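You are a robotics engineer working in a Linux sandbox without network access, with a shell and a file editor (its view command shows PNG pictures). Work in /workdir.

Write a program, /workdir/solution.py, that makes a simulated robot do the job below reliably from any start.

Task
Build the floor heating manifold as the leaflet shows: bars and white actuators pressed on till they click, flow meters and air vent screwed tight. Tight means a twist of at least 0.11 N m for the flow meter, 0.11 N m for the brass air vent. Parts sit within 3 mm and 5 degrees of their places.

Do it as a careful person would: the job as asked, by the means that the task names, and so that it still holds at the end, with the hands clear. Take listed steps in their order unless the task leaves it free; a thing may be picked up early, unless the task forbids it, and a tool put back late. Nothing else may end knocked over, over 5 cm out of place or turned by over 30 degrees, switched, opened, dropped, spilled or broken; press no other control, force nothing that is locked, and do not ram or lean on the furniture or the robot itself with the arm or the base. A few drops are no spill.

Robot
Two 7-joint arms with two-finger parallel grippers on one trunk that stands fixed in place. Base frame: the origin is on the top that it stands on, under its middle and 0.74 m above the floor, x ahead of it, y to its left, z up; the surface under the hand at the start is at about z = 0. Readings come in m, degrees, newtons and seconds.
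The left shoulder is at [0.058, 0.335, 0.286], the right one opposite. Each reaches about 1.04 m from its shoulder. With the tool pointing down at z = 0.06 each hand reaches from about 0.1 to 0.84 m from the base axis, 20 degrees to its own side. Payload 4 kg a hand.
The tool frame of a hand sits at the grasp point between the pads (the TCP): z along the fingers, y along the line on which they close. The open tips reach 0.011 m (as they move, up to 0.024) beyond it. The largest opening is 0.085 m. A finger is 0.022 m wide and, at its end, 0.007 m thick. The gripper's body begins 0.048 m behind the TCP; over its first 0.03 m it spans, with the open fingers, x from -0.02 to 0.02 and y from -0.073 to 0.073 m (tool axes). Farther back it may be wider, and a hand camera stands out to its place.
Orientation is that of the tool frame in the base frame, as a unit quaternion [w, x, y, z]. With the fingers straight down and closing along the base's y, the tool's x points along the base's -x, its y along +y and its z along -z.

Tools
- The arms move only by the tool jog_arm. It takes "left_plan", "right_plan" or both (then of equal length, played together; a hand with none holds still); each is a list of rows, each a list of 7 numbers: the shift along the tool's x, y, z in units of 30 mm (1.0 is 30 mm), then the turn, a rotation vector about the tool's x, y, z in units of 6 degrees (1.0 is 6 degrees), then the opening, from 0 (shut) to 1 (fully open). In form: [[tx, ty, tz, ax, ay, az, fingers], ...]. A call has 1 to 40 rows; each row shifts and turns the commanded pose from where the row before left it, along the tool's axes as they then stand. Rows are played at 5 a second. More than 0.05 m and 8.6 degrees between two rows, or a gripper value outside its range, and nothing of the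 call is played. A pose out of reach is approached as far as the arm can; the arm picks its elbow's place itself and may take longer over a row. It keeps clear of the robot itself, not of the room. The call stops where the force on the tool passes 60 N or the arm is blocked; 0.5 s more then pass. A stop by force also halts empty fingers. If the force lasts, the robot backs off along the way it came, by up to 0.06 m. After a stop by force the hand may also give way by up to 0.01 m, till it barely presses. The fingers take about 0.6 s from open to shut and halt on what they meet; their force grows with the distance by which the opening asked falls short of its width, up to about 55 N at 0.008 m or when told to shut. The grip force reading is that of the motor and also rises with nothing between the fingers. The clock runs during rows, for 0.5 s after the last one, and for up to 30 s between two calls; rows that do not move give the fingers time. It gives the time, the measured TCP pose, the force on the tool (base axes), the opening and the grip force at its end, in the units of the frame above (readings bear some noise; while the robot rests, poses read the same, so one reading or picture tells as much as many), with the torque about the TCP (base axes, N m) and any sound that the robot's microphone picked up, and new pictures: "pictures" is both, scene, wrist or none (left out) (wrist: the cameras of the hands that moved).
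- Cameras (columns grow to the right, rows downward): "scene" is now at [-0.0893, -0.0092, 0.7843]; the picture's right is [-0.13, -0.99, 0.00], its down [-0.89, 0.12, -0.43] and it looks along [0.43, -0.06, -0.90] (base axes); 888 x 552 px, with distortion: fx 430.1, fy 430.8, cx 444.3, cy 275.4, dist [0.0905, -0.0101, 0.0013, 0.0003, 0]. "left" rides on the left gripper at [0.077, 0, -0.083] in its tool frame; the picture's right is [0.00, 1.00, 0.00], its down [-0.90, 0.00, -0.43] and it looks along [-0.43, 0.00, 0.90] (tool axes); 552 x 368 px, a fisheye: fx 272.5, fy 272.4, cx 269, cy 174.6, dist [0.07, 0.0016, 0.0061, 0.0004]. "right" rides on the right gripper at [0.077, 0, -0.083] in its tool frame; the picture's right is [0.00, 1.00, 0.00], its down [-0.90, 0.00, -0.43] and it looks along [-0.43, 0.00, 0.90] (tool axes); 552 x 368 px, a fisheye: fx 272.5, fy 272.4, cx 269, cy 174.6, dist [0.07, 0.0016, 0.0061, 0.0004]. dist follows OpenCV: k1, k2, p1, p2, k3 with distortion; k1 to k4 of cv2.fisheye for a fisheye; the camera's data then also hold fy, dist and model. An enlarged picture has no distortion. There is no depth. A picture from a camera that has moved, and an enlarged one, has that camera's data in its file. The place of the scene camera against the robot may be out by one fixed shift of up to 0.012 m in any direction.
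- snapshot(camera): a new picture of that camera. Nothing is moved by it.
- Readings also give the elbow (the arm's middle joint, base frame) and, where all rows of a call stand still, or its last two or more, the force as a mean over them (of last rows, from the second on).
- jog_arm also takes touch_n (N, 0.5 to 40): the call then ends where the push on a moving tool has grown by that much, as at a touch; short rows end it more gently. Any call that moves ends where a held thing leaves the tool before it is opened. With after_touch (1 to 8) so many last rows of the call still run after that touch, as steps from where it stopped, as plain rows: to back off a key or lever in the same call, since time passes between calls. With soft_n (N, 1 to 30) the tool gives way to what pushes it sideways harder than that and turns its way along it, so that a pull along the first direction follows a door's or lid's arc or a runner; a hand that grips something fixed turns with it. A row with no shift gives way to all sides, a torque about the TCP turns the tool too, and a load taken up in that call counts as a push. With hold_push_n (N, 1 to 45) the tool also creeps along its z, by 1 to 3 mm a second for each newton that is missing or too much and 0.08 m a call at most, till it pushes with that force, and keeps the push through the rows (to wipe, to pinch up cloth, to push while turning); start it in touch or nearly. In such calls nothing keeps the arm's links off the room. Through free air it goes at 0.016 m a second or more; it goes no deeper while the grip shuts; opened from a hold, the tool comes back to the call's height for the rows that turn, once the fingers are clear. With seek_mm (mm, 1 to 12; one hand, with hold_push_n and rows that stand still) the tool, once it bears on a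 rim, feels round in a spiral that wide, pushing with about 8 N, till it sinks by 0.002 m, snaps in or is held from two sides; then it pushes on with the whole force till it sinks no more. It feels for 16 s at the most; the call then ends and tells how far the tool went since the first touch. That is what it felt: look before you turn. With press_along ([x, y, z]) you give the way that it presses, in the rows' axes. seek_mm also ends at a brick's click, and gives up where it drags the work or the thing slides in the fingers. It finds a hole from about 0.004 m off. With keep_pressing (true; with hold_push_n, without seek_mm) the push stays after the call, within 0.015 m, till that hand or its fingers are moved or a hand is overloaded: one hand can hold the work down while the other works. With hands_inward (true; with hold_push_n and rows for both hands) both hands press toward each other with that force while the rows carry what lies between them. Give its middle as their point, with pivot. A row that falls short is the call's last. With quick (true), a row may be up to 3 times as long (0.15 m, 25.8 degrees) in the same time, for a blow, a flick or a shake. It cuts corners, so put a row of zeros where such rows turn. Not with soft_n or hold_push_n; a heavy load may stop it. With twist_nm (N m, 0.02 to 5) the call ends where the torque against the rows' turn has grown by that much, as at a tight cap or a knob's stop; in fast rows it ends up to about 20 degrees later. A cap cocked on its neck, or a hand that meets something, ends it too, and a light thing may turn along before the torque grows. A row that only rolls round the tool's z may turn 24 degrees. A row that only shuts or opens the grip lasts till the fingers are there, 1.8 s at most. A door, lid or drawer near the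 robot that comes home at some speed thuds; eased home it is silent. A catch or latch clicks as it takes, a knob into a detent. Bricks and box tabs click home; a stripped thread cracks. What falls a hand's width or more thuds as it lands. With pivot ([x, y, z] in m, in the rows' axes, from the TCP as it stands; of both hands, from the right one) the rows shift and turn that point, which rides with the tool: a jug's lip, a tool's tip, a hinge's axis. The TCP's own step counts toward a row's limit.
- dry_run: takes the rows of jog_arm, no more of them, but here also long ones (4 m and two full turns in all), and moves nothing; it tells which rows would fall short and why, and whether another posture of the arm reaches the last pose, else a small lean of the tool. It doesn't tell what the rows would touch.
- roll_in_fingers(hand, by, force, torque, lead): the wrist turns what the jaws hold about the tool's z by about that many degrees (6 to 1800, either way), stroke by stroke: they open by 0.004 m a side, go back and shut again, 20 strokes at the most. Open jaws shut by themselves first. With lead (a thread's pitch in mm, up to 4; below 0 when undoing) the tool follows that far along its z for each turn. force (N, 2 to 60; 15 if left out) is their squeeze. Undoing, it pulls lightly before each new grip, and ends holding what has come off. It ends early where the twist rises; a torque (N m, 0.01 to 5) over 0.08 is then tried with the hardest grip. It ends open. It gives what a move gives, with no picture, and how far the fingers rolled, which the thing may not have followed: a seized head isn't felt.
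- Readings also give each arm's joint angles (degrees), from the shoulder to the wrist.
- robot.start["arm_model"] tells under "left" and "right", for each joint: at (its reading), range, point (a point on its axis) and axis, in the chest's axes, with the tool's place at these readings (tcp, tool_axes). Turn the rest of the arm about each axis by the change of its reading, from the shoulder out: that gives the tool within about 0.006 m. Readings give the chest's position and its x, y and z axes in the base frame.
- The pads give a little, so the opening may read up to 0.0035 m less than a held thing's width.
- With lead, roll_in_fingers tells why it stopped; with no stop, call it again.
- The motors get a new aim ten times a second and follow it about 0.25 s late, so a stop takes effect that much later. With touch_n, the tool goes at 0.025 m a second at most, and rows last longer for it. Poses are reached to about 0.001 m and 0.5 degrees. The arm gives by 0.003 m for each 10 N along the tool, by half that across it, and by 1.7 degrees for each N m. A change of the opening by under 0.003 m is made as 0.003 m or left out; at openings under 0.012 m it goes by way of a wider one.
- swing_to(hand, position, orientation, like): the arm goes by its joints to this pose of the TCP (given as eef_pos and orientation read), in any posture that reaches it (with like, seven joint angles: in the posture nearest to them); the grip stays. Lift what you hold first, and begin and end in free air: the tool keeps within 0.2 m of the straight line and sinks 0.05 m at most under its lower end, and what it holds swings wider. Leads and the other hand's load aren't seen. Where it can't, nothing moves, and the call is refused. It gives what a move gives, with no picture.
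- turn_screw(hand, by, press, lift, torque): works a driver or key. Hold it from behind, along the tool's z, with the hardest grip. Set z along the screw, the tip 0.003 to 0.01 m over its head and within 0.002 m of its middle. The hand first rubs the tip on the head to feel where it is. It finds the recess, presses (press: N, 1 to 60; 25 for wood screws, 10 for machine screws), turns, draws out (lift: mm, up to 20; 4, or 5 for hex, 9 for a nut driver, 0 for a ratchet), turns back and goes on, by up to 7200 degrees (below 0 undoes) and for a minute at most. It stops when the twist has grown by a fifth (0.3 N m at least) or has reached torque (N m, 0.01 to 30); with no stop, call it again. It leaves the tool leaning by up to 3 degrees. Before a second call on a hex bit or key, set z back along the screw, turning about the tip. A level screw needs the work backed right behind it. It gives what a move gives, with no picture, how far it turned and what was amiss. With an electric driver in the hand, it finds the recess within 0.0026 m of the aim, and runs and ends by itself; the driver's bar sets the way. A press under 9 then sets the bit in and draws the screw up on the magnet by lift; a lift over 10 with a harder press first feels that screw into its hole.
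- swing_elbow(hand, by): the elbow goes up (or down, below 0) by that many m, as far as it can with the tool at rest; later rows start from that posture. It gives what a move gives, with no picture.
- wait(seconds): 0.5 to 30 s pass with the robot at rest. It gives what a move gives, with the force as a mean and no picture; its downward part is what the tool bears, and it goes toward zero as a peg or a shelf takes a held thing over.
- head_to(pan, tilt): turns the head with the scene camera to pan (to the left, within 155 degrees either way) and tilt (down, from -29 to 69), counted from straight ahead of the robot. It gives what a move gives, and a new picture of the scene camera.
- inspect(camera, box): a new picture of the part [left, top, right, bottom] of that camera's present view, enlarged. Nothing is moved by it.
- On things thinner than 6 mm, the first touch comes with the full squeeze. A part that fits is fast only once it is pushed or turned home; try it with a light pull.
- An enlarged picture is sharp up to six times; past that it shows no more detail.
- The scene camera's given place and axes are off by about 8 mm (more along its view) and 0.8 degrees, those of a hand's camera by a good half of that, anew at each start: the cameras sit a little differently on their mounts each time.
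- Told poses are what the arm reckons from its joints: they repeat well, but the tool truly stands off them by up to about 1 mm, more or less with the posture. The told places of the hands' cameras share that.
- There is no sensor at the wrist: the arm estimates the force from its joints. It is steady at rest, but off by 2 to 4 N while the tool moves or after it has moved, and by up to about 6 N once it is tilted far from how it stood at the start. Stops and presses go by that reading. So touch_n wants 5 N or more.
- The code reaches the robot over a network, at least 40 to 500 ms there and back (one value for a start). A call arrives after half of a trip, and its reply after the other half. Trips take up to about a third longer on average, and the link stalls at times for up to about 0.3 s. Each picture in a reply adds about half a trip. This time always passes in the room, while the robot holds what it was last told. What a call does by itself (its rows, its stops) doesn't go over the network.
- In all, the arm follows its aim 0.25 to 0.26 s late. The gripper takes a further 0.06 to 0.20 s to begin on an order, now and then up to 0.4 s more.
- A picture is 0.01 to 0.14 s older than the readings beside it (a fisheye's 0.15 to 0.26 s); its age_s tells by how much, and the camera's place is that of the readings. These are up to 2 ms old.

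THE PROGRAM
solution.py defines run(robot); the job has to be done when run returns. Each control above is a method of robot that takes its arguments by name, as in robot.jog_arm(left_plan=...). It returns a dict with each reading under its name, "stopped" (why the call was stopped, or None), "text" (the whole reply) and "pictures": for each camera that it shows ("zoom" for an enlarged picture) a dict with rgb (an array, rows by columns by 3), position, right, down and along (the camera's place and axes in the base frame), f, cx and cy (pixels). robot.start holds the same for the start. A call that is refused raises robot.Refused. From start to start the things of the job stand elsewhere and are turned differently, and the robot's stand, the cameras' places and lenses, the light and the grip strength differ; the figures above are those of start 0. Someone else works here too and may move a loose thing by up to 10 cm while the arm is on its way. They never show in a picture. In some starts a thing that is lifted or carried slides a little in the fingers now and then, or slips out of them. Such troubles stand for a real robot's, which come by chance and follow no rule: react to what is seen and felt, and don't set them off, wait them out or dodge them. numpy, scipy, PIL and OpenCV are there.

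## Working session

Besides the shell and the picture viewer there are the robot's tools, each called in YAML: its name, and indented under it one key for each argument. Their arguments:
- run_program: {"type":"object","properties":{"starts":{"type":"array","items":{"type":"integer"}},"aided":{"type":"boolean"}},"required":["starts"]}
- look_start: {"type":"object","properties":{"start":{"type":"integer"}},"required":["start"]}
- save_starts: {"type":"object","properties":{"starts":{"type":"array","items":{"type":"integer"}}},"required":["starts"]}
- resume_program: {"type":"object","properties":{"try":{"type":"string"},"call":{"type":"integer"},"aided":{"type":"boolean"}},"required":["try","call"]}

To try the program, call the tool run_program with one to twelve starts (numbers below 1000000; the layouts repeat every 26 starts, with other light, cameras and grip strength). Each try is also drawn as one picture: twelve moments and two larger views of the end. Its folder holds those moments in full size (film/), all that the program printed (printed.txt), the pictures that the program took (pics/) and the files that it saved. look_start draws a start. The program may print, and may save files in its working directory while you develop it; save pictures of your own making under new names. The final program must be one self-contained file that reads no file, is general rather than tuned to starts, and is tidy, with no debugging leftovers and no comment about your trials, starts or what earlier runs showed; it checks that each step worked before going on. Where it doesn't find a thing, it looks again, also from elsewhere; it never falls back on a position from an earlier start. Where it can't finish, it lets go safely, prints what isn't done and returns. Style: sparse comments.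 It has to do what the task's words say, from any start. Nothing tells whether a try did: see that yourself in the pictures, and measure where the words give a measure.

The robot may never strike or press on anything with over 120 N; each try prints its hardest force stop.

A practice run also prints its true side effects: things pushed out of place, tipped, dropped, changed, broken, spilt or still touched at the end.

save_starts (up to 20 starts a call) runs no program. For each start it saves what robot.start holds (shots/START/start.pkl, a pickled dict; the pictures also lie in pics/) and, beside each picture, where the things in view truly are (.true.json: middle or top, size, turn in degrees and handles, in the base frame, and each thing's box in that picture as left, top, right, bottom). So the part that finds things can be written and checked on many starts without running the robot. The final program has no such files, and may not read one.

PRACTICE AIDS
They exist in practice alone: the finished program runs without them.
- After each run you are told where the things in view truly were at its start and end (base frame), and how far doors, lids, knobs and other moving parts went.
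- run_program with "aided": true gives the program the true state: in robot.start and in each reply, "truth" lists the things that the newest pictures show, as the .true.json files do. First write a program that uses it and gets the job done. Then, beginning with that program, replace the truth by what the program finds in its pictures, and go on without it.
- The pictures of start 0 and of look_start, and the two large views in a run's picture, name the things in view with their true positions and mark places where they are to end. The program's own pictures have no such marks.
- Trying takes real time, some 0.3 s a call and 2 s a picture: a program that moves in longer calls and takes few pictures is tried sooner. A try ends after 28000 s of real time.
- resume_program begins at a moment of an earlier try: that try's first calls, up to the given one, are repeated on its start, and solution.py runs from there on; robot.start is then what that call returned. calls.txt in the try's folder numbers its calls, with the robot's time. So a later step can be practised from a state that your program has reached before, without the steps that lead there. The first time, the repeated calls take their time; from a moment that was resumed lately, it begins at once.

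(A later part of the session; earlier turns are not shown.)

```bash
cd /workdir; cat dev/p4_vision.py
```

```text
# ---------------------------------------------------------------- pictures

def ramp(x, zero, one):
    return np.clip((x - zero) / (one - zero), 0, 1)


def sample(image, uv):
    flat = uv.reshape(len(uv), -1, 2).astype(np.float32)
    values = cv2.remap(image, flat, None, cv2.INTER_LINEAR, borderMode=cv2.BORDER_REPLICATE)
    return values.reshape(*uv.shape[:-1], *image.shape[2:])


class View:
    """One picture with its lens and its pose, and how much each pixel looks like each telling colour."""

    def __init__(self, picture, correction=np.eye(4), robot=()):
        self.told = pose(picture['position'], frame(picture['along'], picture['down']))
        self.T = self.told @ correction
        self.f = np.array([picture['f'], picture.get('fy', picture['f'])])
        self.centre = np.array([picture['cx'], picture['cy']])
        self.model, self.dist, self.robot = picture.get('model'), picture.get('dist'), list(robot)
        rgb = cv2.GaussianBlur(np.asarray(picture['rgb'], np.float32), (0, 0), 0.7)
        self.shape = rgb.shape[:2]
        few = rgb[::4, ::4].reshape(-1, 3)
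        plain = few[(few.min(1) > 0.7 * few.max(1)) & (few.max(1) > 50)]
        self.rgb = rgb / (np.median(plain, 0) if len(plain) else np.full(3, 128, np.float32))
        self.log = np.log(self.rgb + 0.25)
        hue, saturation, value = cv2.split(cv2.cvtColor(self.rgb, cv2.COLOR_RGB2HSV))
        saturation *= value / (value + 0.04)
        grey = ramp(saturation, 0.25, 0.15)
        light = self.rgb.mean(2)
        small = cv2.resize(np.where((grey > 0.5) & (light > 0.5), light, 1), None, fx=1 / 8, fy=1 / 8, interpolation=cv2.INTER_AREA)
        window = 2 * int(min(self.f[0] / 60, 60)) + 1
        around = cv2.medianBlur(np.clip(small * 100, 0, 255).astype(np.uint8), window)
        light = light / cv2.resize(around.astype(np.float32) / 100, self.shape[::-1])

        def tint(middle, spread, least):
            return ramp(np.abs((hue - middle + 180) % 360 - 180), spread + 8, spread) * ramp(saturation, least - 0.15, least)

        yellow = tint(42, 14, 0.38)
        self.colours = np.stack([tint(358, 10, 0.5), tint(218, 18, 0.45), yellow, yellow, grey * ramp(light, 1.06, 1.22),
                                 ramp(saturation, 0.45, 0.3) * ramp(light, 0.85, 0.6), 0 * grey])
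        self.saturation = saturation

    @property
    def eye(self):
        return self.T[:3, 3]

    def bend(self, x):
        r2 = (x * x).sum(-1, keepdims=True)
        if self.model == 'fisheye':
            r = np.sqrt(r2) + 1e-12
            t = np.arctan(r)
            return x / r * t * np.polyval([*self.dist[::-1], 1], t * t)
        if self.model:
            k1, k2, p1, p2, k3 = self.dist
            a, b, r2 = x[..., :1], x[..., 1:], np.minimum(r2, 3)
            skew = np.concatenate([2 * p1 * a * b + p2 * (r2 + 2 * a * a), p1 * (r2 + 2 * b * b) + 2 * p2 * a * b], -1)
            return x * np.polyval([k3, k2, k1, 1], r2) + skew
        return x

    def project(self, X, T=None):
        c = apply(inverse(self.T if T is None else T), X)
        return self.bend(c[..., :2] / np.maximum(c[..., 2:], 1e-3)) * self.f + self.centre

    def rays(self, uv):
        seen = (np.asarray(uv, float) - self.centre) / self.f
        x = seen.copy()
        for _ in range(25 if self.model else 0):
            x += seen - self.bend(x)
        return unit(np.concatenate([x, np.ones_like(x[..., :1])], -1) @ self.T[:3, :3].T)

    def at_height(self, uv, z):
        rays = self.rays(uv)
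        return self.eye + rays * (z - self.eye[2]) / np.minimum(rays[..., 2:], -1e-3)

    def shows(self, uv, margin=2):
        return (uv > margin).all(-1) & (uv < np.array(self.shape[::-1]) - margin - 1).all(-1)

    def pixel(self, point):
        """The width of a pixel at that point, in m."""
        return np.linalg.norm(point - self.eye) / self.f[0]

    def normals(self, P, across):
        uv = self.project(P)
        along = unit(self.project(P + 1e-4 * np.cross(across, unit(P - self.eye))) - uv)
        normal = along[:, ::-1] * [1, -1]
        return uv, normal * np.sign(((self.project(P + 1e-4 * across) - uv) * normal).sum(1, keepdims=True))

    def cover(self, bodies, grow):
        mask = np.zeros(self.shape, np.uint8)
        for solids, T in bodies:
            for solid in solids:
                S = T @ solid.T
                P = solid.skin(max(solid.size / 4, 5 * MM))
                P = apply(S, P + grow * np.sign(P))
                P = P[unit(P - self.eye) @ self.T[:3, 2] > 0.3]
                if len(P) > 2:
                    cv2.fillConvexPoly(mask, cv2.convexHull(np.round(self.project(P)).astype(np.int32)), 1)
        return mask > 0

    def contrast(self, uv, normal, sides, depth):
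        """For each outline point: how well the colours on its two sides match, and its telling colours."""
        first, second = np.minimum(sides, NONE)
        like = np.where(first == WOOD, BRASS, first) == np.where(second == WOOD, BRASS, second)
        H, W = self.shape
        step = (normal * depth).reshape(len(uv), *[1] * (uv.ndim - 2), 2)
        a, b = (np.clip(np.round(uv + s * step), 0, [W - 1, H - 1]).astype(int) for s in (1, -1))
        a, b = (p[..., 1] * W + p[..., 0] for p in (a, b))
        maps = self.colours.reshape(len(self.colours), -1)
        first, second = (c.reshape(len(uv), *[1] * (uv.ndim - 2)) for c in (first, second))
        match = np.stack([maps[first, a] - maps[first, b], maps[second, b] - maps[second, a]])
        return match, np.where(like, NONE, np.stack([first.ravel(), second.ravel()]))

    def slope(self, uv, normal, width):
        step = (normal * width).reshape(len(uv), *[1] * (uv.ndim - 2), 2)
        return np.linalg.norm(sample(self.log, uv + step) - sample(self.log, uv - step), axis=-1)


def judge(view, P, across, sides, shifts, depth):
    """How well the picture bears out an outline at each of the shifts (pixels), from 0 to 1."""
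    uv, normal = view.normals(P, across)
    seen = view.shows(uv + shifts.mean(0))
    if seen.sum() < 12:
        return np.zeros(len(shifts))
    uv, normal = uv[seen, None] + shifts, normal[seen]
    depth = max(1.0, depth / view.pixel(P.mean(0)))
    match, colours = view.contrast(uv, normal, sides[:, seen], depth)
    edge = view.slope(uv, normal, depth) - 0.5 * view.slope(uv, normal[:, ::-1] * [1, -1], depth)
    score, weight = 6 * ramp(edge, 0.03, 0.2).mean(0), 6
    for colour in range(NONE):
        mine = colours == colour
        if mine.any():
            share = min(np.sqrt(mine.sum()), 5) * (0.5 if colour == DARK else 1)
            score, weight = score + share * match[mine].mean(0), weight + share
    return score / weight * min(1, seen.mean() + 0.3)


def search(view, kind, poses, offsets, depth, others=(), colour=None, best=3):
    """The best few of the poses, each tried at all the offsets."""
    found = []
    for T in poses:
        middle = apply(T, kind.middle)
        marks = outline(kind.solids, T, view.eye, kind.step * 1.5, others)
        if len(marks[0]) > 12 and (colour is None or (marks[2] == colour).any()):
            scores = judge(view, *marks, view.project(middle + offsets) - view.project(middle), depth)
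            found.append((scores.max(), pose(offsets[scores.argmax()]) @ T))
    found.sort(key=lambda item: -item[0])
    picks = []
    for score, T in found:
        if len(picks) < best and all(apart(kind, T, other) > 0.3 * kind.size for _, other in picks):
            picks.append((score, T))
    return picks


def apart(kind, A, B):
    """How far the thing's points lie apart at two poses; a round part may spin about its axis."""
    P = np.array([[0, 0, 0], 2 * kind.middle * EZ]) if kind.spins else kind.skin[::9]
    return np.linalg.norm(apply(A, P) - apply(B, P), axis=1).max()


def find_edges(view, kind, T, reach, others):
    P, across, sides = outline(kind.solids, T, view.eye, kind.step * 0.6, [*view.robot, *others])
    uv, normal = view.normals(P, across)
    seen = view.shows(uv, 4)
    if not seen.any():
        return P[seen], uv[seen], normal[seen]
    P, uv, normal, sides = P[seen], uv[seen], normal[seen], sides[:, seen]
    pixel = view.pixel(P.mean(0))
    reach, width = max(reach / pixel, 1.5), max(0.7, reach / pixel / 12)
    offsets = np.linspace(-reach, reach, 2 * int(2 * reach / width) + 1)
    line = uv[:, None] + offsets[:, None] * normal[:, None]
    along = 2 * width * normal[:, None, ::-1] * [1, -1]
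    slope = sum(view.slope(line + k * along, normal, width) for k in (-1, 0, 1)) / 3
    match, _ = view.contrast(line, normal, sides, max(1.5, MM / pixel))
    peak = (slope[:, 1:-1] >= slope[:, :-2]) & (slope[:, 1:-1] > slope[:, 2:]) & (slope[:, 1:-1] > 0.025)
    merit = np.sqrt(slope) * np.exp(1.2 * match.sum(0) - (offsets / reach) ** 2)
    rows, k = np.arange(len(P)), (merit[:, 1:-1] * peak).argmax(1) + 1
    a, b, c = (slope[rows, k + i] for i in (-1, 0, 1))
    offset = offsets[k] + (offsets[1] - offsets[0]) * (c - a) / np.maximum(2 * (2 * b - a - c), 1e-9)
    good = peak.any(1)
    return P[good], (uv + offset[:, None] * normal)[good], normal[good]


def fit(views, kind, T, freedom, reaches, others=(), axes=np.eye(3), lens=np.zeros(6)):
    """Moves the thing till its outline lies on the edges in the views. freedom and lens give the likely size (mm, degrees)
    of the corrections to its pose and to the camera's. The views' poses are corrected in place."""
    spread = np.concatenate([freedom, lens]) * np.tile(np.repeat([MM, np.radians(1)], 3), 2)
    free = np.flatnonzero(spread)
    centre, cameras, x = pose(apply(T, kind.middle), axes), [view.T for view in views], np.zeros(12)

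    def placed(x):
        return centre @ twist(x[:6]) @ inverse(centre) @ T

    for reach in reaches:
        rows, weights, limits = [], [], []
        for view, camera in zip(views, cameras):
            P, uv, normal = find_edges(view, kind, placed(x), reach * MM, others)
            if len(P) < 6:
                continue
            own, pixel = apply(inverse(placed(x)), P), view.pixel(P.mean(0))
            trials = [x, *(x + 0.01 * spread * np.eye(12)[free])]
            misses = np.array([((view.project(apply(placed(y), own), camera @ twist(y[6:])) - uv) * normal).sum(1) for y in trials])
            noise = max(0.25 * MM / pixel, 0.4)
            rows.append(np.vstack([misses[0], (misses[1:] - misses[0]) / 0.01]).T / noise)
            weights.append(np.full(len(P), min(1, 40 / len(P))))
            limits.append(np.full(len(P), max(1, reach * MM / pixel / noise / 4)))
        if not rows:
            break
        rows, weights, limits = np.vstack(rows), np.concatenate(weights), np.concatenate(limits)
        miss, J, step = rows[:, 0], rows[:, 1:], np.zeros(len(free))
        for _ in range(6):
            w = weights / (limits ** 2 + (miss + J @ step) ** 2)
            step = -np.linalg.solve(J.T @ (w[:, None] * J) + np.eye(len(free)), J.T @ (w * miss) + x[free] / spread[free])
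        x[free] += step * spread[free]
        for view, camera in zip(views, cameras):
            view.T = camera @ twist(x[6:])
    return placed(x)


def rate(view, kind, T, others=()):
    """How well the view bears out the thing at this pose, and the share of its outline that can be seen."""
    marks = outline(kind.solids, T, view.eye, kind.step * 0.6, [*view.robot, *others])
    whole = len(outline(kind.solids, T, view.eye, kind.step * 0.6)[0])
    if len(marks[0]) < 12:
        return 0.0, 0.0
    return judge(view, *marks, np.zeros((1, 2)), 1.6 * MM)[0], view.shows(view.project(marks[0])).sum() / whole


def blobs(view, colour, height, area, hidden):
    """Patches of that colour and about that area (mm squared) over the table, the likeliest first."""
    mask = ((view.colours[colour] > 0.5) & ~hidden).astype(np.uint8)
    _, _, stats, middles = cv2.connectedComponentsWithStats(cv2.morphologyEx(mask, cv2.MORPH_CLOSE, np.ones((3, 3))))
    points = view.at_height(middles, height)
    size = stats[:, 4] * (np.linalg.norm(points - view.eye, axis=1) / view.f[0] / MM) ** 2 / area
    keep = (size > 0.2) & (size < 3) & (np.abs(points[:, 0] - 0.3) < 0.42) & (np.abs(points[:, 1]) < 0.85)
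    keep[0] = False
    return middles[keep][np.argsort(np.abs(np.log(size[keep])))]


def grid(reach, step, a=EX, b=EY):
    k = np.arange(-reach, reach + step / 2, step) * MM
    return (k[:, None, None] * a + k[None, :, None] * b).reshape(-1, 3)


def recognise(view, kind, colour, spot, uv, level=0.0):
    """The best resting pose of that kind with its telling spot at that pixel, and its score."""
    slack = max(2.5 * MM, kind.size / 25)
    poses = []
    for rest in kind.rests:
        upright = kind.spins and rest[2, 2] > 0.9
        for yaw in [0] if upright else np.linspace(0, 360, int(2.2 * kind.size / slack) + 1, endpoint=False):
            T = pose(EZ * level) @ turned(EZ, yaw) @ rest
            at = apply(T, spot)
            poses.append(pose(view.at_height(uv, at[2]) - at) @ T)
    best = 0.0, None
    for score, T in search(view, kind, poses, grid(3 * slack / MM, slack / MM), slack, colour=colour):
        if score > 0.15:
            T = fit([view], kind, T, [10, 10, 0, 0, 0, 10], slack / MM * np.array([2.5, 2, 1.2, 0.7]))
            best = max(best, (rate(view, kind, T)[0], T), key=lambda item: item[0])
    return best


def left_edge(view):
    """The y of the table's left edge, the nearest long line that runs straight ahead; None if there is none."""
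    x, y = np.meshgrid(np.arange(-0.05, 0.68, 0.005), np.arange(0.33, 0.85, 0.002))
    hidden = view.cover(view.robot, 8 * MM)
    steps = []
    for slant in np.radians([-1.5, -0.75, 0, 0.75, 1.5]):
        uv = view.project(np.stack([x, y + slant * (x - 0.3), 0 * x], -1))
        seen = view.shows(uv) & (sample(hidden.astype(np.float32), uv) == 0)
        colour, seen = sample(view.log, uv), seen[6:] & seen[:-6]
        change = colour[6:] - colour[:-6]
        change = np.concatenate([change[..., 1:2], 3 * (change[..., :1] - change[..., 2:])], -1)
        steps.append([np.linalg.norm(np.median(row[ok], 0)) if ok.sum() > 40 else 0 for row, ok in zip(change, seen)])
    steps = np.max(steps, 0)
    if steps.max() < 0.04:
        return None
    first = np.argmax(steps > max(0.04, 0.4 * steps.max()))
    return y[3 + first + steps[first:first + 8].argmax(), 0]
```

```bash
cd /workdir; cat dev/p5_plan.py dev/p6_robot.py
```

```text
# ---------------------------------------------------------------- planning

TABLE = [Box(NONE, (-1500, 1500), (-1500, 1500), (-100, 0))], np.eye(4)
CLUTTER = TABLE[0], pose(0.045 * EZ)
LEAFLET_HULL = [Box(NONE, (-6, 30), (-216, 216), (0, 303), LEAN), Box(NONE, (60, 200), (-216, 216), (0, 110)),
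                Box(NONE, (115, 175), (-216, 216), (0, 240))]
LINK, SHARE, GIRTH = np.array([(1, u, 60 + 10 * (u > 0.9)) for u in np.linspace(0.15, 1, 9)]
                              + [(2, u, 52 + 6 * (u > 0.9)) for u in np.linspace(0.15, 1, 8)]
                              + [(3, u, 44) for u in (0.35, 0.7, 1)]).T
LINK = LINK.astype(int)
TRANSIT, TIGHT = 15 * MM, 1.5 * MM


def carried(poses, points):
    return points @ poses[:, :3, :3].transpose(0, 2, 1) + poses[:, None, :3, 3]


def clearance(points, radii, bodies, cap=0.03):
    """For each set of spheres, its least distance from the bodies, up to cap."""
    flat, radii = points.reshape(-1, 3), np.broadcast_to(radii, points.shape[:2]).ravel()
    least, slack = np.full(len(flat), cap), cap + radii.max(initial=0)
    for solids, T in bodies:
        centres, sizes = apply(T, [s.T[:3, 3] for s in solids]), np.array([[s.size] for s in solids]) + slack
        near = np.arange(len(flat))
        for k, (lo, hi) in enumerate(zip((centres - sizes).min(0), (centres + sizes).max(0))):
            near = near[(flat[near, k] > lo) & (flat[near, k] < hi)]
        X = flat[near]
        for solid, centre, size in zip(solids, centres, sizes) if len(near) else ():
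            close = ((X - centre) ** 2 @ np.ones(3)) < size ** 2
            if close.any():
                k = near[close]
                least[k] = np.minimum(least[k], solid.distance(apply(inverse(T @ solid.T), X[close])) - radii[k])
    return least.reshape(points.shape[:2]).min(1, initial=cap)


def from_segment(points, a, b):
    d = (b - a)[:, None]
    u = np.clip(((points - a[:, None]) * d).sum(2) / (d * d).sum(2), 0, 1)
    return np.linalg.norm(points - a[:, None] - u[..., None] * d, axis=2)


@functools.lru_cache(None)
def hand_points(width_mm):
    solids = hand_solids(width_mm)
    bulk, fingers = skin(solids[:6], 19 * MM), skin(solids[6:], 11.5 * MM)
    return np.vstack([bulk, fingers]), np.repeat([4 * MM, 0], [len(bulk), len(fingers)])


def hand_body(T, width):
    return hand_solids(round(width / MM)), T


def arm_body(arm, q):
    J = arm.joints(np.array([q]))[0][0]
    return [limb(a, b, r) for a, b, r in zip(J, J[1:], (52, 62, 54, 45))], np.eye(4)


def hand_gap(poses, width, bodies):
    points, radii = hand_points(round(width / MM))
    return clearance(carried(np.array(poses).reshape(-1, 4, 4), points), radii, bodies)


def shifted(poses, by):
    poses = np.array(poses)
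    poses[..., :3, 3] += by
    return poses


class Mover:
    """Finds postures and routes for one arm among obstacles; load holds points of the carried thing in the tool's frame."""

    def __init__(self, arm, bodies, width, load=np.zeros((0, 3))):
        self.arm, self.bodies, self.width, self.load = arm, list(bodies), width, load

    def tool_gap(self, poses):
        """The gap round the hand and its load on a journey, which keeps above whatever may lie on the table."""
        bodies = [*self.bodies, CLUTTER]
        gaps = hand_gap(poses, self.width, bodies)
        return np.minimum(gaps, clearance(carried(poses, self.load), 0, bodies)) if len(self.load) else gaps

    def arm_gap(self, Q):
        J, T = self.arm.joints(Q)
        spheres = J[:, LINK] + SHARE[:, None] * (J[:, LINK + 1] - J[:, LINK])
        tool = carried(T, np.vstack([hand_points(round(self.width / MM))[0][::7], self.load[::5]]))
        own = [from_segment(tool, J[:, 0], J[:, 1]) - 0.055, from_segment(tool, J[:, 1], J[:, 2]) - 0.065,
               from_segment(spheres[:, LINK > 1], J[:, 0], J[:, 1]) - 0.115]
        return np.minimum(clearance(spheres, GIRTH * MM, [*self.bodies, CLUTTER]), np.hstack(own).min(1))

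    def gap(self, Q):
        return np.minimum(self.arm_gap(Q), self.tool_gap(self.arm.chain(Q)[2]))

    def follow(self, Q, poses):
        """Where the arm ends when the tool is led through these poses, and whether it gets there freely."""
        Q, fine = Q.copy(), np.ones(len(Q), bool)
        for goals in poses:
            if fine.any():
                Q[fine], reached = self.arm.track(Q[fine], goals[fine])
                fine[fine] = reached & (self.arm.room(Q[fine]) > 2.5) & (self.arm_gap(Q[fine]) > 8 * MM)
        return Q, fine

    def ways_in(self, goals, costs, vias=None, roll=0, most=60):
        """Postures from which the tool can go to a goal by way of goal + each of its vias, and roll there:
        the goal's index, the posture at the first via and its cost."""
        goals, costs = np.array(goals).reshape(-1, 4, 4), np.array(costs, float)
        stations = np.zeros((1, len(goals), 3))
        if vias is not None:
            corners = np.concatenate([np.broadcast_to(vias, (len(goals), *np.shape(vias)[-2:])).transpose(1, 0, 2), stations])
            stations = np.array([a + u * (b - a) for a, b in zip(corners, corners[1:]) for u in (0, 0.4, 0.75)] + [corners[-1]])
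        path = np.array([shifted(goals, station) for station in stations])
        fine = self.tool_gap(path[0]) > TRANSIT
        for poses in path[:0:-1]:
            fine[fine] = hand_gap(poses[fine], self.width, [*self.bodies, TABLE]) > TIGHT
        found = [np.zeros(0, int)], [np.zeros((0, 7))], [np.zeros(0)]
        order = np.flatnonzero(fine)[np.argsort(costs[fine])]
        for batch in np.split(order, range(most, len(order), most)) if len(order) else ():
            index, Q, cost = self.arm.postures(goals[batch])
            index = batch[index]
            start, fine = self.follow(Q, path[::-2, index])
            fine &= self.follow(Q, [goals[index] @ turned(EZ, a) for a in range(30, roll + 1, 30)])[1]
            if fine.any():
                fine[fine] = self.arm_gap(start[fine]) > TRANSIT
            for pile, part in zip(found, (index, start, costs[index] + cost + (np.abs(start - Q).max(1, initial=0) / 50) ** 2)):
                pile.append(part[fine])
            if len(set(np.concatenate(found[0]))) > most / 4:
                break
        return tuple(np.concatenate(pile) for pile in found)

    def clear(self, a, b, least):
        J = self.arm.joints(np.linspace(a, b, 7))[1]
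        path = carried(J, np.array([[0.1, 0, -0.1], [0, 0, 0.02], [0, 0, -0.3], *self.load[::40]]))
        n = int(np.linalg.norm(np.diff(path, axis=0), axis=2).sum(0).max() / 0.015) + int(np.abs(b - a).max() / 10) + 2
        Q = np.linspace(a, b, n)
        return self.gap(Q[::4]).min() > least and self.gap(Q).min() > least

    def route(self, a, b):
        """Joint-space waypoints from a to b, or None; a start that is already close to something may keep that distance."""
        least = min(0.8 * TRANSIT, self.gap(np.array([a, b])).min() - 1.5 * MM)
        if self.clear(a, b, least):
            return [b]
        random = np.random.default_rng(0)
        ends = {0: [a], 1: [b]}
        for lift in (0.05, 0.12, 0.22):
            for k, q in enumerate((a, b)):
                raised, reached = self.arm.track(np.array([ends[k][-1]]), shifted(self.arm.fk(q), lift * EZ))
                if reached[0] and self.arm.room(raised)[0] > 2.5 and self.clear(ends[k][-1], raised[0], least):
                    ends[k].append(raised[0])
            if self.clear(ends[0][-1], ends[1][-1], least):
                return ends[0][1:] + ends[1][::-1]
        first, last = ends[0][-1], ends[1][-1]
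        for spread in np.linspace(5, 45, 12):
            middles = first + (last - first) * random.uniform(0.25, 0.75, (12, 7)) + random.normal(0, spread, (12, 7))
            for q in middles[(self.arm.room(middles) > 5) & (self.gap(middles) > TRANSIT)]:
                if self.clear(first, q, least) and self.clear(q, last, least):
                    return ends[0][1:] + [q] + ends[1][::-1]
        return None


def fitting_grasps(kind, spins):
    """Tool poses in the part's frame from which it can be pressed or screwed on, with their costs."""
    if kind.spins:
        reach = tips(kind.top_width)
        return [(pose(EZ * (z * MM + reach), frame(-EZ, y)), (z - 28) / 3) for z in (28, 31, 34) for y in spins]
    return [(pose([x * MM, 0, 8 * MM], frame(-EZ, y)), abs(x + 4) / 25)
            for x in (-4, -16, 12, -24, 20, -32, 28) for y in (EY, -EY)]


def side_grasps(kind, T):
    """Tool poses in the frame of a part that lies at T, across its long axis, with their costs."""
    if kind.spins:
        axis, spots, depths = EZ, ((12, 0), (8, 0.5)), ((13, 0), (10, 0.1), (7.5, 0.4), (5, 1.5))
        ways = [(turn(EZ, roll) @ -unit(T[2, :3] * [1, 1, 0] + 1e-6), (roll / 20) ** 2) for roll in range(-36, 37, 12)]
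    else:
        axis, spots, depths = EX, ((-25, 0), (25, 0.3)), ((11, 0), (8, 0.5), (5, 1.5))
        ways = [(-EY * np.sign(T[2, 1]), 0)]
    grasps = []
    for (way, a), pitch, flip, (spot, b), (depth, c) in itertools.product(ways, range(-45, 46, 15), (1, -1), spots, depths):
        z = way * np.cos(np.radians(pitch)) + axis * np.sin(np.radians(pitch))
        G = pose(axis * spot * MM + (depth * MM - tips(kind.width)) * z, frame(z, flip * np.cross(way, axis)))
        grasps.append((G, a + b + c + (pitch / 28) ** 2 + 0.4 * (kind.spins and G[2, 0] > 0)))
    return grasps


def grasp_choices(kind, T, bodies):
    """Grasps of the part at T that leave the fingers room: tool pose, opening, whether it suits fitting, and cost."""
    upright = T[2, 2] > 0.75
    if upright:
        grasps = fitting_grasps(kind, [turn(EZ, a) @ EY for a in range(0, 360, 30)])
    else:
        grasps = side_grasps(kind, T)
    poses, costs = T @ np.array([G for G, _ in grasps]), np.array([cost for _, cost in grasps])
    width = kind.top_width if upright else kind.width
    floor = hand_gap(poses, width, [TABLE]) > 2.2 * MM
    poses, costs = poses[floor & (poses[:, 2, 2] < -0.55)], costs[floor & (poses[:, 2, 2] < -0.55)]
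    if not kind.spins:
        between = hand_gap(poses, width + 4 * MM, [(kind.solids, T)]) > 1.2 * MM
        poses, costs = poses[between], costs[between]
    best = {}
    for play, extra in ((20, 0), (12, 0.3), (7, 1.2)):
        opening = width + play * MM
        gaps = np.minimum(hand_gap(poses, opening, bodies), hand_gap(poses, width, bodies))
        for G, gap_, cost in zip(poses, gaps, costs + extra + 4 * (1 - np.minimum(gaps / (7 * MM), 1)) ** 2):
            key = tuple(np.round(G[:3, :3], 2).ravel()), 0 if kind.spins else round((inverse(T) @ G)[0, 3], 2)
            if gap_ > TIGHT and cost < best.get(key, [np.inf])[-1]:
                best[key] = G, opening, upright, cost
    return sorted(best.values(), key=lambda choice: choice[-1])


def takings(kind, held):
    """Fitting grasps (in the giver's tool frame) that the other hand can take of a part held at that pose, with costs."""
    across = held[1, :3]
    found = []
    for G, cost in fitting_grasps(kind, [across, -across]):
        B = held @ G
        coming = shifted([B] * 4, -B[:3, 2] * np.array([[0], [0.012], [0.03], [0.06]]))
        leaving = shifted([B] * 4, EZ * np.array([[0], [0.012], [0.03], [0.06]]))
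        giver = hand_body(np.eye(4), kind.width)
        room = min(hand_gap(coming, kind.top_width + 16 * MM, [giver]).min(), hand_gap(B, kind.top_width, [giver])[0],
                   hand_gap(leaving, kind.top_width, [hand_body(np.eye(4), kind.width + 14 * MM)]).min())
        if room > 2.5 * MM:
            found.append((B, cost + 3 * (1 - min(room / (8 * MM if kind.spins else 16 * MM), 1)) ** 2))
    return sorted(found, key=lambda item: item[1])


def meetings(B, towards, places):
    """Poses of the giver's tool for a handover to a tool at B (in its frame), with costs; towards is the taker's side."""
    own = pose(R=frame(EZ + B[:3, 2], EZ - B[:3, 2]))
    found = []
    for (place, cost), heading, lean in itertools.product(places, (0, -25, 25), (0, -15, 15)):
        R = turn(EZ, heading) @ turn(EX, lean) @ frame(-EZ, towards * EY)
        found.append((pose(place, R) @ inverse(own), cost + (heading / 50) ** 2 + (lean / 30) ** 2))
    return found


def viewpoints(target, mount, distance):
    """Tool poses that aim the hand's camera at the target, with the tool's lean (degrees) and heading."""
    found = []
    for lean, side in [(0, 0), *itertools.product((20, 38), range(0, 360, 60))]:
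        for heading in range(0, 360, 45):
            R = turn(turn(EZ, side) @ EY, lean) @ turn(EZ, heading) @ frame(-EZ, -EY) @ turn(EY, 12)
            found.append((pose(target - distance * R @ turn(EY, -12) @ EZ - R @ mount, R), lean, heading))
    return found


# ---------------------------------------------------------------- the robot

class Trouble(Exception):
    """A step did not work out; the job may try it again."""


class Dropped(Trouble):
    def __init__(self, kind, place):
        super().__init__(f'the {kind.name} slipped out of the fingers')
        self.kind, self.place = kind, place


class Link:
    """Passes calls to the robot and keeps its latest readings."""

    def __init__(self, robot):
        self.robot, self.state = robot, dict(robot.start)

    def call(self, name, **args):
        try:
            reply = getattr(self.robot, name)(**args)
        except self.robot.Refused as refusal:
            raise Trouble(f'{name} was refused: {refusal}') from None
        self.state.update(reply)
        return reply


def between(A, B, step, degrees=7):
    """Evenly spaced poses from A (left out) to B."""
    distance, swing = gap(A, B)
    n = int(max(distance / step, swing / degrees)) + 1
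    spin = rotvec(A[:3, :3].T @ B[:3, :3])
    return [pose(A[:3, 3] + u * (B[:3, 3] - A[:3, 3]), A[:3, :3] @ rotation(u * spin)) for u in np.arange(1, n + 1) / n]


class Hand:
    """One arm with its gripper and its camera. kind and held tell what it holds and where, in the tool's frame;
    trail is the way back out of a tight place."""

    def __init__(self, link, side):
        self.link, self.side, self.sign = link, side, 1 if side == 'left' else -1
        self.arm = Arm(link.state['arm_model'][side], pose(link.state['chest position']))
        self.lens = View(link.state['pictures'][side])
        self.mount, self.correction = inverse(self.T) @ self.lens.T, np.eye(4)
        self.opening, self.kind, self.held, self.grip, self.home, self.trail = 0.085, None, None, 0, None, []

    def reading(self, name):
        return np.array(self.link.state[f'{self.side}_{name}'], float)

    @property
    def T(self):
        return pose(self.reading('eef_pos'), Rotation.from_quat(np.roll(self.reading('orientation'), -1)).as_matrix())

    @property
    def q(self):
        return self.reading('joint angles')

    @property
    def width(self):
        return float(np.clip(self.reading('grip_width'), 0, 0.085))

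    def load(self):
        return [(self.kind.solids, self.T @ self.held)] if self.kind else []

    def bodies(self, q=None):
        return [arm_body(self.arm, self.q if q is None else q), hand_body(self.T if q is None else self.arm.fk(q), self.width)]

    def check_load(self):
        if self.kind and self.opening == 0 and self.width < min(self.grip - 3 * MM, self.kind.top_width - 4 * MM):
            kind, self.kind = self.kind, None
            raise Dropped(kind, apply(self.T @ self.held, kind.middle))

    def play(self, poses, **options):
        """Leads the tool through the poses, a row for each, and gives the last reply."""
        poses, reply = [self.T, *poses], {}
        steps = [inverse(A) @ B for A, B in zip(poses, poses[1:])]
        rows = [[*(S[:3, 3] / 0.03).round(6).tolist(), *(np.degrees(rotvec(S)) / 6).round(6).tolist(), self.opening / 0.085]
                for S in steps]
        while rows and not reply.get('stopped'):
            reply, rows = self.link.call('jog_arm', **{f'{self.side}_plan': rows[:40]}, **options), rows[40:]
        self.check_load()
        return reply

    def line(self, goal, step=0.02):
        stopped = self.play(between(self.T, goal, step))['stopped']
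        if stopped or gap(self.T, goal)[0] > 6 * MM:
            raise Trouble(f'the {self.side} hand did not get through: {stopped or "out of reach"}')

    def touch(self, goal, force):
        """Goes slowly towards the goal, and tells whether it met something on the way."""
        return bool(self.play(between(self.T, goal, 3 * MM), touch_n=force)['stopped'])

    def fingers(self, opening):
        self.opening = float(np.clip(opening, 0, 0.085))
        self.play([self.T])

    def take(self, kind, held, width):
        self.fingers(0)
        if not width - 5 * MM < self.width < width + 4 * MM:
            raise Trouble(f'the fingers shut to {self.width / MM:.0f} mm on the {kind.name}')
        self.kind, self.held, self.grip = kind, held, self.width

    def let_go(self, play):
        self.kind = None
        self.fingers(self.width + play)

    def back_out(self):
        while self.trail:
            self.line(self.trail.pop())

    def swing(self, q, tries=2):
        """Goes to the posture along a straight line of joint angles."""
        for goal in np.linspace(self.q, q, int(np.abs(q - self.q).max() / 70) + 2)[1:]:
            T = self.arm.fk(goal)
            try:
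                reply = self.link.call('swing_to', hand=self.side, position=T[:3, 3].tolist(), like=goal.tolist(),
                                       orientation=np.roll(Rotation.from_matrix(T[:3, :3]).as_quat(), 1).tolist())
            except Trouble:
                if not tries:
                    raise
                self.swing((self.q + goal) / 2, tries - 1)
                self.swing(goal, tries - 1)
                continue
            self.check_load()
            if reply['stopped']:
                raise Trouble(f'the {self.side} arm was stopped: {reply["stopped"]}')

    def picture(self, target=None, radius=0):
        """The whole view of the hand's camera, or the part round the target, enlarged."""
        if target is None:
            return self.link.call('snapshot', camera=self.side)['pictures'][self.side]
        camera = self.T @ self.mount @ self.correction
        ring = frame(target - camera[:3, 3], camera[:3, 1])[:, :2].T * radius
        uv = self.lens.project(target + np.vstack([ring, -ring]), camera)
        side = int(np.clip(np.ptp(uv, axis=0).max(), 60, min(self.lens.shape)))
        corner = np.clip(uv.mean(0) - side / 2, 0, np.array(self.lens.shape[::-1]) - side).astype(int)
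        return self.link.call('inspect', camera=self.side, box=[*corner.tolist(), *(corner + side).tolist()])['pictures']['zoom']
```

```bash
cd /workdir; cat dev/p7_job.py | head -330
```

```text
# ---------------------------------------------------------------- the work place

class Thing:
    """A loose part as last seen; close tells that a hand's camera saw it from near by."""

    def __init__(self, kind, T, score, close):
        self.kind, self.T, self.score, self.close = kind, T, score, close

    @property
    def middle(self):
        return apply(self.T, self.kind.middle)

    @property
    def body(self):
        return self.kind.solids, self.T

    def overlaps(self, bodies):
        core = self.kind.middle + 0.6 * (self.kind.skin - self.kind.middle)
        return clearance(apply(self.T, core)[None], 0, bodies)[0] < 0


class Bench:
    """What is known of the work place, and the ways to look at it and to move about in it."""

    def __init__(self, robot):
        self.link = Link(robot)
        self.hands = [Hand(self.link, side) for side in ('left', 'right')]
        self.scene_correction = np.eye(4)
        self.edge = self.leaflet = self.board = None
        self.fitted, self.loose = [], []
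        self.random, self.whim = np.random.default_rng(1), 0

    def other(self, hand):
        return self.hands[hand is self.hands[0]]

    def mast(self):
        return mast_solids(self.link.state['head pan, tilt'][0]), np.eye(4)

    def manifold(self):
        return [] if self.board is None else [(BOARD.solids, self.board), *((kind.solids, self.board @ seat) for kind, seat in self.fitted)]

    def obstacles(self, without=None):
        wall = max((self.edge or 0) / MM + 60, 435)
        room = [Box(NONE, (680, 1000), (-1500, 1500), (0, 1500)), Box(NONE, (-1000, 1000), (wall, wall + 400), (0, 1500)),
                Box(NONE, (-220, 0), (-90, 90), (520, 900))]
        if self.leaflet is None:
            room.append(Box(NONE, (400, 700), (-700, 450), (0, 280)))
        leaflet = [] if self.leaflet is None else [(LEAFLET_HULL, self.leaflet)]
        return [(room, np.eye(4)), self.mast(), *leaflet, *self.manifold(), *(thing.body for thing in self.loose if thing is not without)]

    def mover(self, hand, width=None, without=None, beside=None):
        """A planner for this hand, with the other one where it is, or as given."""
        other = self.other(hand)
        beside = [*other.bodies(), *other.load()] if beside is None else beside
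        load = apply(hand.held, hand.kind.skin) if hand.kind else np.zeros((0, 3))
        return Mover(hand.arm, [*self.obstacles(without), *beside], hand.width if width is None else width, load)

    def ranked(self, hand, ways):
        """The ways in, as cost, goal index and posture, the best first; a whim varies the choice after a failure."""
        index, Q, cost = ways
        cost = cost + np.abs(Q - hand.q).max(1, initial=0) / 300 + self.whim * self.random.random(index.max(initial=0) + 1)[index]
        return [(cost[k], index[k], Q[k]) for k in np.argsort(cost)]

    def travel(self, hand, ways):
        """Takes the arm to the first of the ranked postures that it finds a route to, and gives its goal's index."""
        mover = self.mover(hand)
        for _, index, q in ways[:3] + ways[3::max(1, len(ways) // 5)]:
            route = mover.route(hand.q, q)
            if route:
                for waypoint in route:
                    hand.swing(waypoint)
                return index
        raise Trouble(f'no way was found for the {hand.side} hand')

    def park(self, hand):
        if hand.home is None:
            y = hand.sign * max(0.3 if hand.sign > 0 else 0.38, hand.sign * ((self.edge or 0.5) - 0.625) + 0.42)
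            goals = [pose([0.3, y, 0.42], turn(EZ, heading) @ frame(-EZ, -EY)) for heading in (0, -45, 45, -90, 90, 180)]
            self.travel(hand, self.ranked(hand, self.mover(hand).ways_in(goals, range(len(goals)))))
            hand.home = hand.q
        elif np.abs(hand.q - hand.home).max() > 20 or gap(hand.T, hand.arm.fk(hand.home))[0] > 0.02:
            self.travel(hand, [(0, 0, hand.home)])

    def view(self, hand=None, target=None, radius=0):
        """A new view from a hand's camera, or else from the scene camera."""
        picture = hand.picture(target, radius) if hand else self.link.call('snapshot', camera='scene')['pictures']['scene']
        robot = [self.mast()]
        for each in self.hands:
            arm, gripper = each.bodies()
            robot += [arm, (gripper[0][:2] + gripper[0][6:], gripper[1]) if each is hand else gripper]
        return View(picture, hand.correction if hand else self.scene_correction, robot)

    def go_and_see(self, target, distance, hands=None, lean=0, heading=None):
        """Aims a hand's camera at the target from that far, and gives that hand."""
        for hand in hands or sorted(self.hands, key=lambda hand: np.linalg.norm(hand.arm.shoulder - target)):
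            other = self.other(hand)
            poses, leans, headings = map(np.array, zip(*viewpoints(target, hand.mount[:3, 3], distance)))
            costs = np.abs(leans - lean) / 25 + (0 if heading is None else np.abs((headings - heading + 180) % 360 - 180) / 15)
            screens = [self.mast(), *self.manifold()[1:], *([(LEAFLET.solids, self.leaflet)] if self.leaflet is not None else [])]
            eyes = carried(poses, hand.mount[None, :3, 3])[:, 0]
            costs += 4 * (cast(screens, target + 0.02 * EZ, unit(eyes - target))[0] < distance)
            ways = self.ranked(hand, self.mover(hand, beside=other.bodies(other.home)).ways_in(poses, costs, most=30))
            if ways:
                self.park(other)
                self.travel(hand, ways)
                return hand
        raise Trouble('there is no way to look there')

    def on_table(self, point):
        return -0.12 < point[0] < 0.72 and (self.edge is None or self.edge - 1.27 < point[1] < self.edge + 0.02)

    def spot(self, view, kind, hidden):
        """Everything in the view that may be of this kind, the likeliest first."""
        found = []
        for colour, at in kind.spots:
            for uv in blobs(view, colour, apply(kind.rests[0], at)[2], kind.area, hidden)[:8]:
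                point = view.at_height(uv, 0.03)
                if self.on_table(point):
                    on_board = kind in PARTS and (np.abs(apply(inverse(self.board), point)[:2]) < [0.095, 0.15]).all()
                    score, T = recognise(view, kind, colour, at, uv, 0.012 * on_board)
                    if T is not None:
                        found.append(Thing(kind, T, score, view.pixel(point) < 0.8 * MM))
        return sorted(found, key=lambda thing: -thing.score)

    def observe(self, view):
        """Brings the list of loose parts up to date with the view."""
        fixed = [*self.manifold(), (LEAFLET.solids, self.leaflet), *(body for hand in self.hands for body in hand.load())]
        hidden = view.cover([*view.robot, *fixed[1:], (BOARD.solids[3:], self.board)], 2 * MM)
        unseen = [thing for thing in self.loose if rate(view, thing.kind, thing.T, fixed)[1] < 0.7]
        hidden |= view.cover([thing.body for thing in unseen if thing.close], 3 * MM)
        seen = []
        for group in ((RED_BAR, BLUE_BAR), (METER,), (ACTUATOR, VENT)):
            wanted = [kind for kind in group if self.missing(kind)]
            for thing in sorted((thing for kind in wanted for thing in self.spot(view, kind, hidden)), key=lambda thing: -thing.score):
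                if thing.score > LEAST[thing.kind] and not thing.overlaps([*fixed, *(other.body for other in seen)]):
                    thing.close &= rate(view, thing.kind, thing.T)[1] > 0.7
                    seen.append(thing)
            hidden |= view.cover([thing.body for thing in seen], 3 * MM)
        self.loose = seen + [thing for thing in unseen if not thing.overlaps([other.body for other in seen])]

    def missing(self, kind):
        return sum(each is kind for each, _ in STEPS) - sum(each is kind for each, _ in self.fitted)

    def survey_room(self, view):
        self.edge = left_edge(view) or self.edge
        hidden = view.cover(view.robot, 0)
        for kind, name in ((BOARD, 'board'), (LEAFLET, 'leaflet')):
            found = self.spot(view, kind, hidden)
            if found and found[0].score > LEAST[kind]:
                setattr(self, name, found[0].T)

    def calibrate(self, hand, doubt):
        """Works out how the hand's camera truly sits, and the board's place (known to doubt mm), from four sides."""
        views = []
        for heading, distance in ((0, 0.33), (90, 0.21), (180, 0.21), (-90, 0.33)):
            middle = apply(self.board, BOARD.middle)
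            self.go_and_see(middle, distance, [hand], 20, heading)
            views.append(self.view(hand, middle, 0.56 * distance))
            if len(views) == 1 and doubt > 3:
                self.board = search(views[0], BOARD, [self.board], grid(30, 2), 2 * MM)[0][1]
            self.board = fit(views, BOARD, self.board, [doubt, doubt, 0, 0, 0, doubt / 5], [12, 9, 6, 4, 2.5, 1.5, 1], lens=[4, 4, 4, 0.5, 0.5, 0.5])
            hand.correction = inverse(views[0].told) @ views[0].T
        if min(rate(view, BOARD, self.board)[0] for view in views) < LEAST[BOARD]:
            raise Trouble(f'the views of the {hand.side} camera do not agree on the board')

    def set_up(self):
        self.edge = left_edge(self.view())
        for hand in self.hands:
            hand.line(shifted(hand.T, max(0, 0.41 - hand.T[2, 3]) * EZ))
        for hand in self.hands:
            self.park(hand)
        self.link.call('head_to', pan=0, tilt=62)
        scene = self.view()
        self.survey_room(scene)
        if self.board is None or self.leaflet is None:
            raise Trouble('the board or the leaflet is not to be seen')
        for hand, doubt in zip(self.hands, (10, 1)):
            self.calibrate(hand, doubt)
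        self.park(self.hands[1])
        scene = self.view()
        fit([scene], BOARD, self.board, np.zeros(6), [20, 14, 10, 6, 4, 3], lens=[8, 8, 8, 0.6, 0.6, 0.6])
        self.scene_correction = inverse(scene.told) @ scene.T
        self.survey_leaflet(scene)
        self.observe(scene)

    def survey_leaflet(self, view):
        found = self.spot(view, LEAFLET, view.cover(view.robot, 0))
        if found and found[0].score > LEAST[LEAFLET]:
            self.leaflet = found[0].T

    def look_over(self):
        for hand in self.hands:
            self.park(hand)
        self.observe(self.view())

    def look_at(self, target, distance, radius=None):
        hand = self.go_and_see(target, distance)
        self.observe(self.view(hand, target, radius) if radius else self.view(hand))

    def find(self, kind):
        """A loose part of that kind, freshly seen from near by. It looks from ever more places till there is one."""
        middle = (self.edge or self.board[1, 3] + 0.625) - 0.625
        places = [(0.25, -0.5), (0.25, 0.5), (0.1, -0.25), (0.1, 0.25), (0.3, 0), (0.5, -0.45), (0.5, 0.4), (0, -0.5), (0, 0.5)]
        for place in [None, None, *places, None]:
            for _ in range(5):
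                things = [thing for thing in self.loose if thing.kind is kind]
                if not things:
                    break
                thing = max(things, key=lambda thing: thing.score + thing.close + self.whim * self.random.random())
                self.loose.remove(thing)
                hand = self.go_and_see(thing.middle, 0.2 + kind.size)
                self.observe(self.view(hand, thing.middle, kind.size + 0.06))
                near = [each for each in self.loose if each.kind is kind and each.close and np.linalg.norm(each.middle - thing.middle) < 0.1]
                if near:
                    return min(near, key=lambda each: np.linalg.norm(each.middle - thing.middle))
            if place is None:
                self.look_over()
            else:
                self.look_at(np.array([place[0], middle + place[1], 0]), 0.4)
        raise Trouble(f'no {kind.name} is to be found')


# ---------------------------------------------------------------- the job

def seat(row, along, height):
    return pose([row * 0.047, -along * MM, height * MM], turn(EZ, -90))


STEPS = [(RED_BAR, seat(1, 0, 51)), (BLUE_BAR, seat(-1, 0, 51)), *((METER, seat(1, x, 66.5)) for x in (-50, 0, 50)),
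         (VENT, seat(1, 100, 66.5)), *((ACTUATOR, seat(-1, x, 66)) for x in (-50, 0, 50))]
LEAST = {BOARD: 0.33, LEAFLET: 0.3, RED_BAR: 0.45, BLUE_BAR: 0.45, METER: 0.42, VENT: 0.45, ACTUATOR: 0.25}
REST = {RED_BAR: 1.5, BLUE_BAR: 1.5, METER: 7.5, VENT: 7.5, ACTUATOR: 2}


def from_above(goals):
    """The vias of a way in that comes along the fingers and ends straight down."""
    return np.array([[0.035 * EZ - 0.075 * G[:3, 2], 0.03 * EZ] for G in goals])


class Job(Bench):
    def check_held(self, hand, more=()):
        """Measures where the part sits in the fingers, with the hand's own camera and any further views."""
        kind, tool = hand.kind, hand.T
        T = tool @ hand.held
        view = self.view(hand, apply(T, kind.middle), kind.size + 0.045)
        pivot = tool @ pose(EZ * (tips(hand.width) - 0.012))
        poses = [pivot @ turned(EY, tilt) @ inverse(pivot) @ T for tilt in range(-24, 25, 4)]
        starts = [T] + [start for _, start in search(view, kind, poses, grid(12, 1.5, tool[:3, 0], tool[:3, 2]), 1.5 * MM, view.robot, best=1)]
        best = []
        for start in starts:
            found = fit([view, *more], kind, start, [3, 0.7, 3, 0.5, 4, 0.5], [4, 3, 2, 1.2, 0.8], axes=tool[:3, :3])
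            best.append((rate(view, kind, found)[0] - 3 * apart(kind, found, T), found))
        score, T = max(best, key=lambda item: item[0])
        if score < 0.2:
            raise Trouble(f'the {kind.name} cannot be made out in the fingers')
        hand.held = inverse(tool) @ T
        return view

    def approach(self, hand, thing, grasp, vias):
        """Goes in by the vias, following the part with the camera."""
        for via in vias:
            hand.line(shifted(thing.T @ grasp, via))
            hand.trail.append(hand.T)
            view = self.view(hand, thing.middle, thing.kind.size + 0.03)
            T = fit([view], thing.kind, thing.T, [3, 3, 0, 0, 0, 3], [5, 3, 2, 1.2], self.manifold())
            if rate(view, thing.kind, T, self.manifold())[0] < 0.7 * LEAST[thing.kind] or apart(thing.kind, T, thing.T) > 8 * MM:
                thing.close = False
                raise Trouble(f'the {thing.kind.name} is not where it was')
            thing.T = T

    def pick(self, thing):
        kind, choices = thing.kind, []
        for G, opening, upright, cost in grasp_choices(kind, thing.T, self.obstacles(thing)):
            onward = [(None, 0)] if upright else takings(kind, inverse(G) @ thing.T)
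            if onward and len(choices) < 30:
                choices.append((G, opening, upright, cost + onward[0][1]))
        plans = []
        for hand, opening in itertools.product(self.hands, {choice[1] for choice in choices}):
            other, some = self.other(hand), [choice for choice in choices if choice[1] == opening]
            goals, costs = [choice[0] for choice in some], [choice[3] for choice in some]
            ways = self.ranked(hand, self.mover(hand, opening, thing, other.bodies(other.home)).ways_in(goals, costs, from_above(goals)))
            if ways:
                plans.append((ways[0][0] + np.linalg.norm(hand.arm.shoulder - thing.middle), hand, some, ways))
        if not plans:
            raise Trouble(f'there is no way to grip the {kind.name}')
        _, hand, some, ways = min(plans, key=lambda plan: plan[0])
        self.park(self.other(hand))
        hand.fingers(some[0][1])
        G, _, upright, _ = some[self.travel(hand, ways)]
        grasp = inverse(thing.T) @ G
        self.approach(hand, thing, grasp, from_above([G])[0])
        G = thing.T @ grasp
        if hand.touch(G, 10) and gap(hand.T, G)[0] > 3 * MM:
            raise Trouble(f'the fingers met something over the {kind.name}')
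        hand.take(kind, inverse(grasp), kind.top_width if upright else kind.width)
        self.loose.remove(thing)
        hand.back_out()
        return hand

    def free_places(self, height, room):
        """Places over the table with their costs; the dearest are those over the board."""
        points = np.array([(x, y, height) for x in (0.22, 0.28, 0.34) for y in np.arange(-0.5, 0.45, 0.05)])
        outside = np.abs(apply(inverse(self.board), points)[:, 1]) - 0.15
        return list(zip(points, 2.5 * ramp(outside, room, 0) + (points[:, 1] / 0.3) ** 2))

    def hand_over(self, giver):
        taker, kind = self.other(giver), giver.kind
        opening = kind.top_width + 16 * MM
        places = [(point, cost + (z - 0.14) / 0.05) for z in (0.14, 0.2, 0.26) for point, cost in self.free_places(z, 0.06)]
        options = []
        for B, cost in takings(kind, giver.held)[:2]:
            poses, costs = map(np.array, zip(*meetings(B, taker.sign, places)))
            first = np.argsort(costs)[:400]
            poses, costs = poses[first], costs[first] + cost
            index, Q, cost = self.mover(giver, beside=taker.bodies(taker.home)).ways_in(poses, costs, -0.07 * poses[:, None, :3, 2], most=100)
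            costs = np.full(len(poses), np.inf)
            np.minimum.at(costs, index, cost)
            met = np.flatnonzero(np.isfinite(costs))
            goals = poses[met] @ B
            ways = self.mover(taker, opening, beside=[]).ways_in(goals, costs[met], -0.09 * goals[:, None, :3, 2])
            for total, k, _ in self.ranked(taker, ways)[:1]:
                q = Q[index == met[k]][cost[index == met[k]].argmin()]
                options.append((total, giver.arm.track(np.array([q]), poses[met[k]], 12)[0][0]))
        if not options:
            self.put_down(giver)
            raise Trouble(f'the {kind.name} cannot be handed over as it is held')
        self.park(taker)
        self.travel(giver, [(total, 0, q) for total, q in sorted(options, key=lambda option: option[0])])
```

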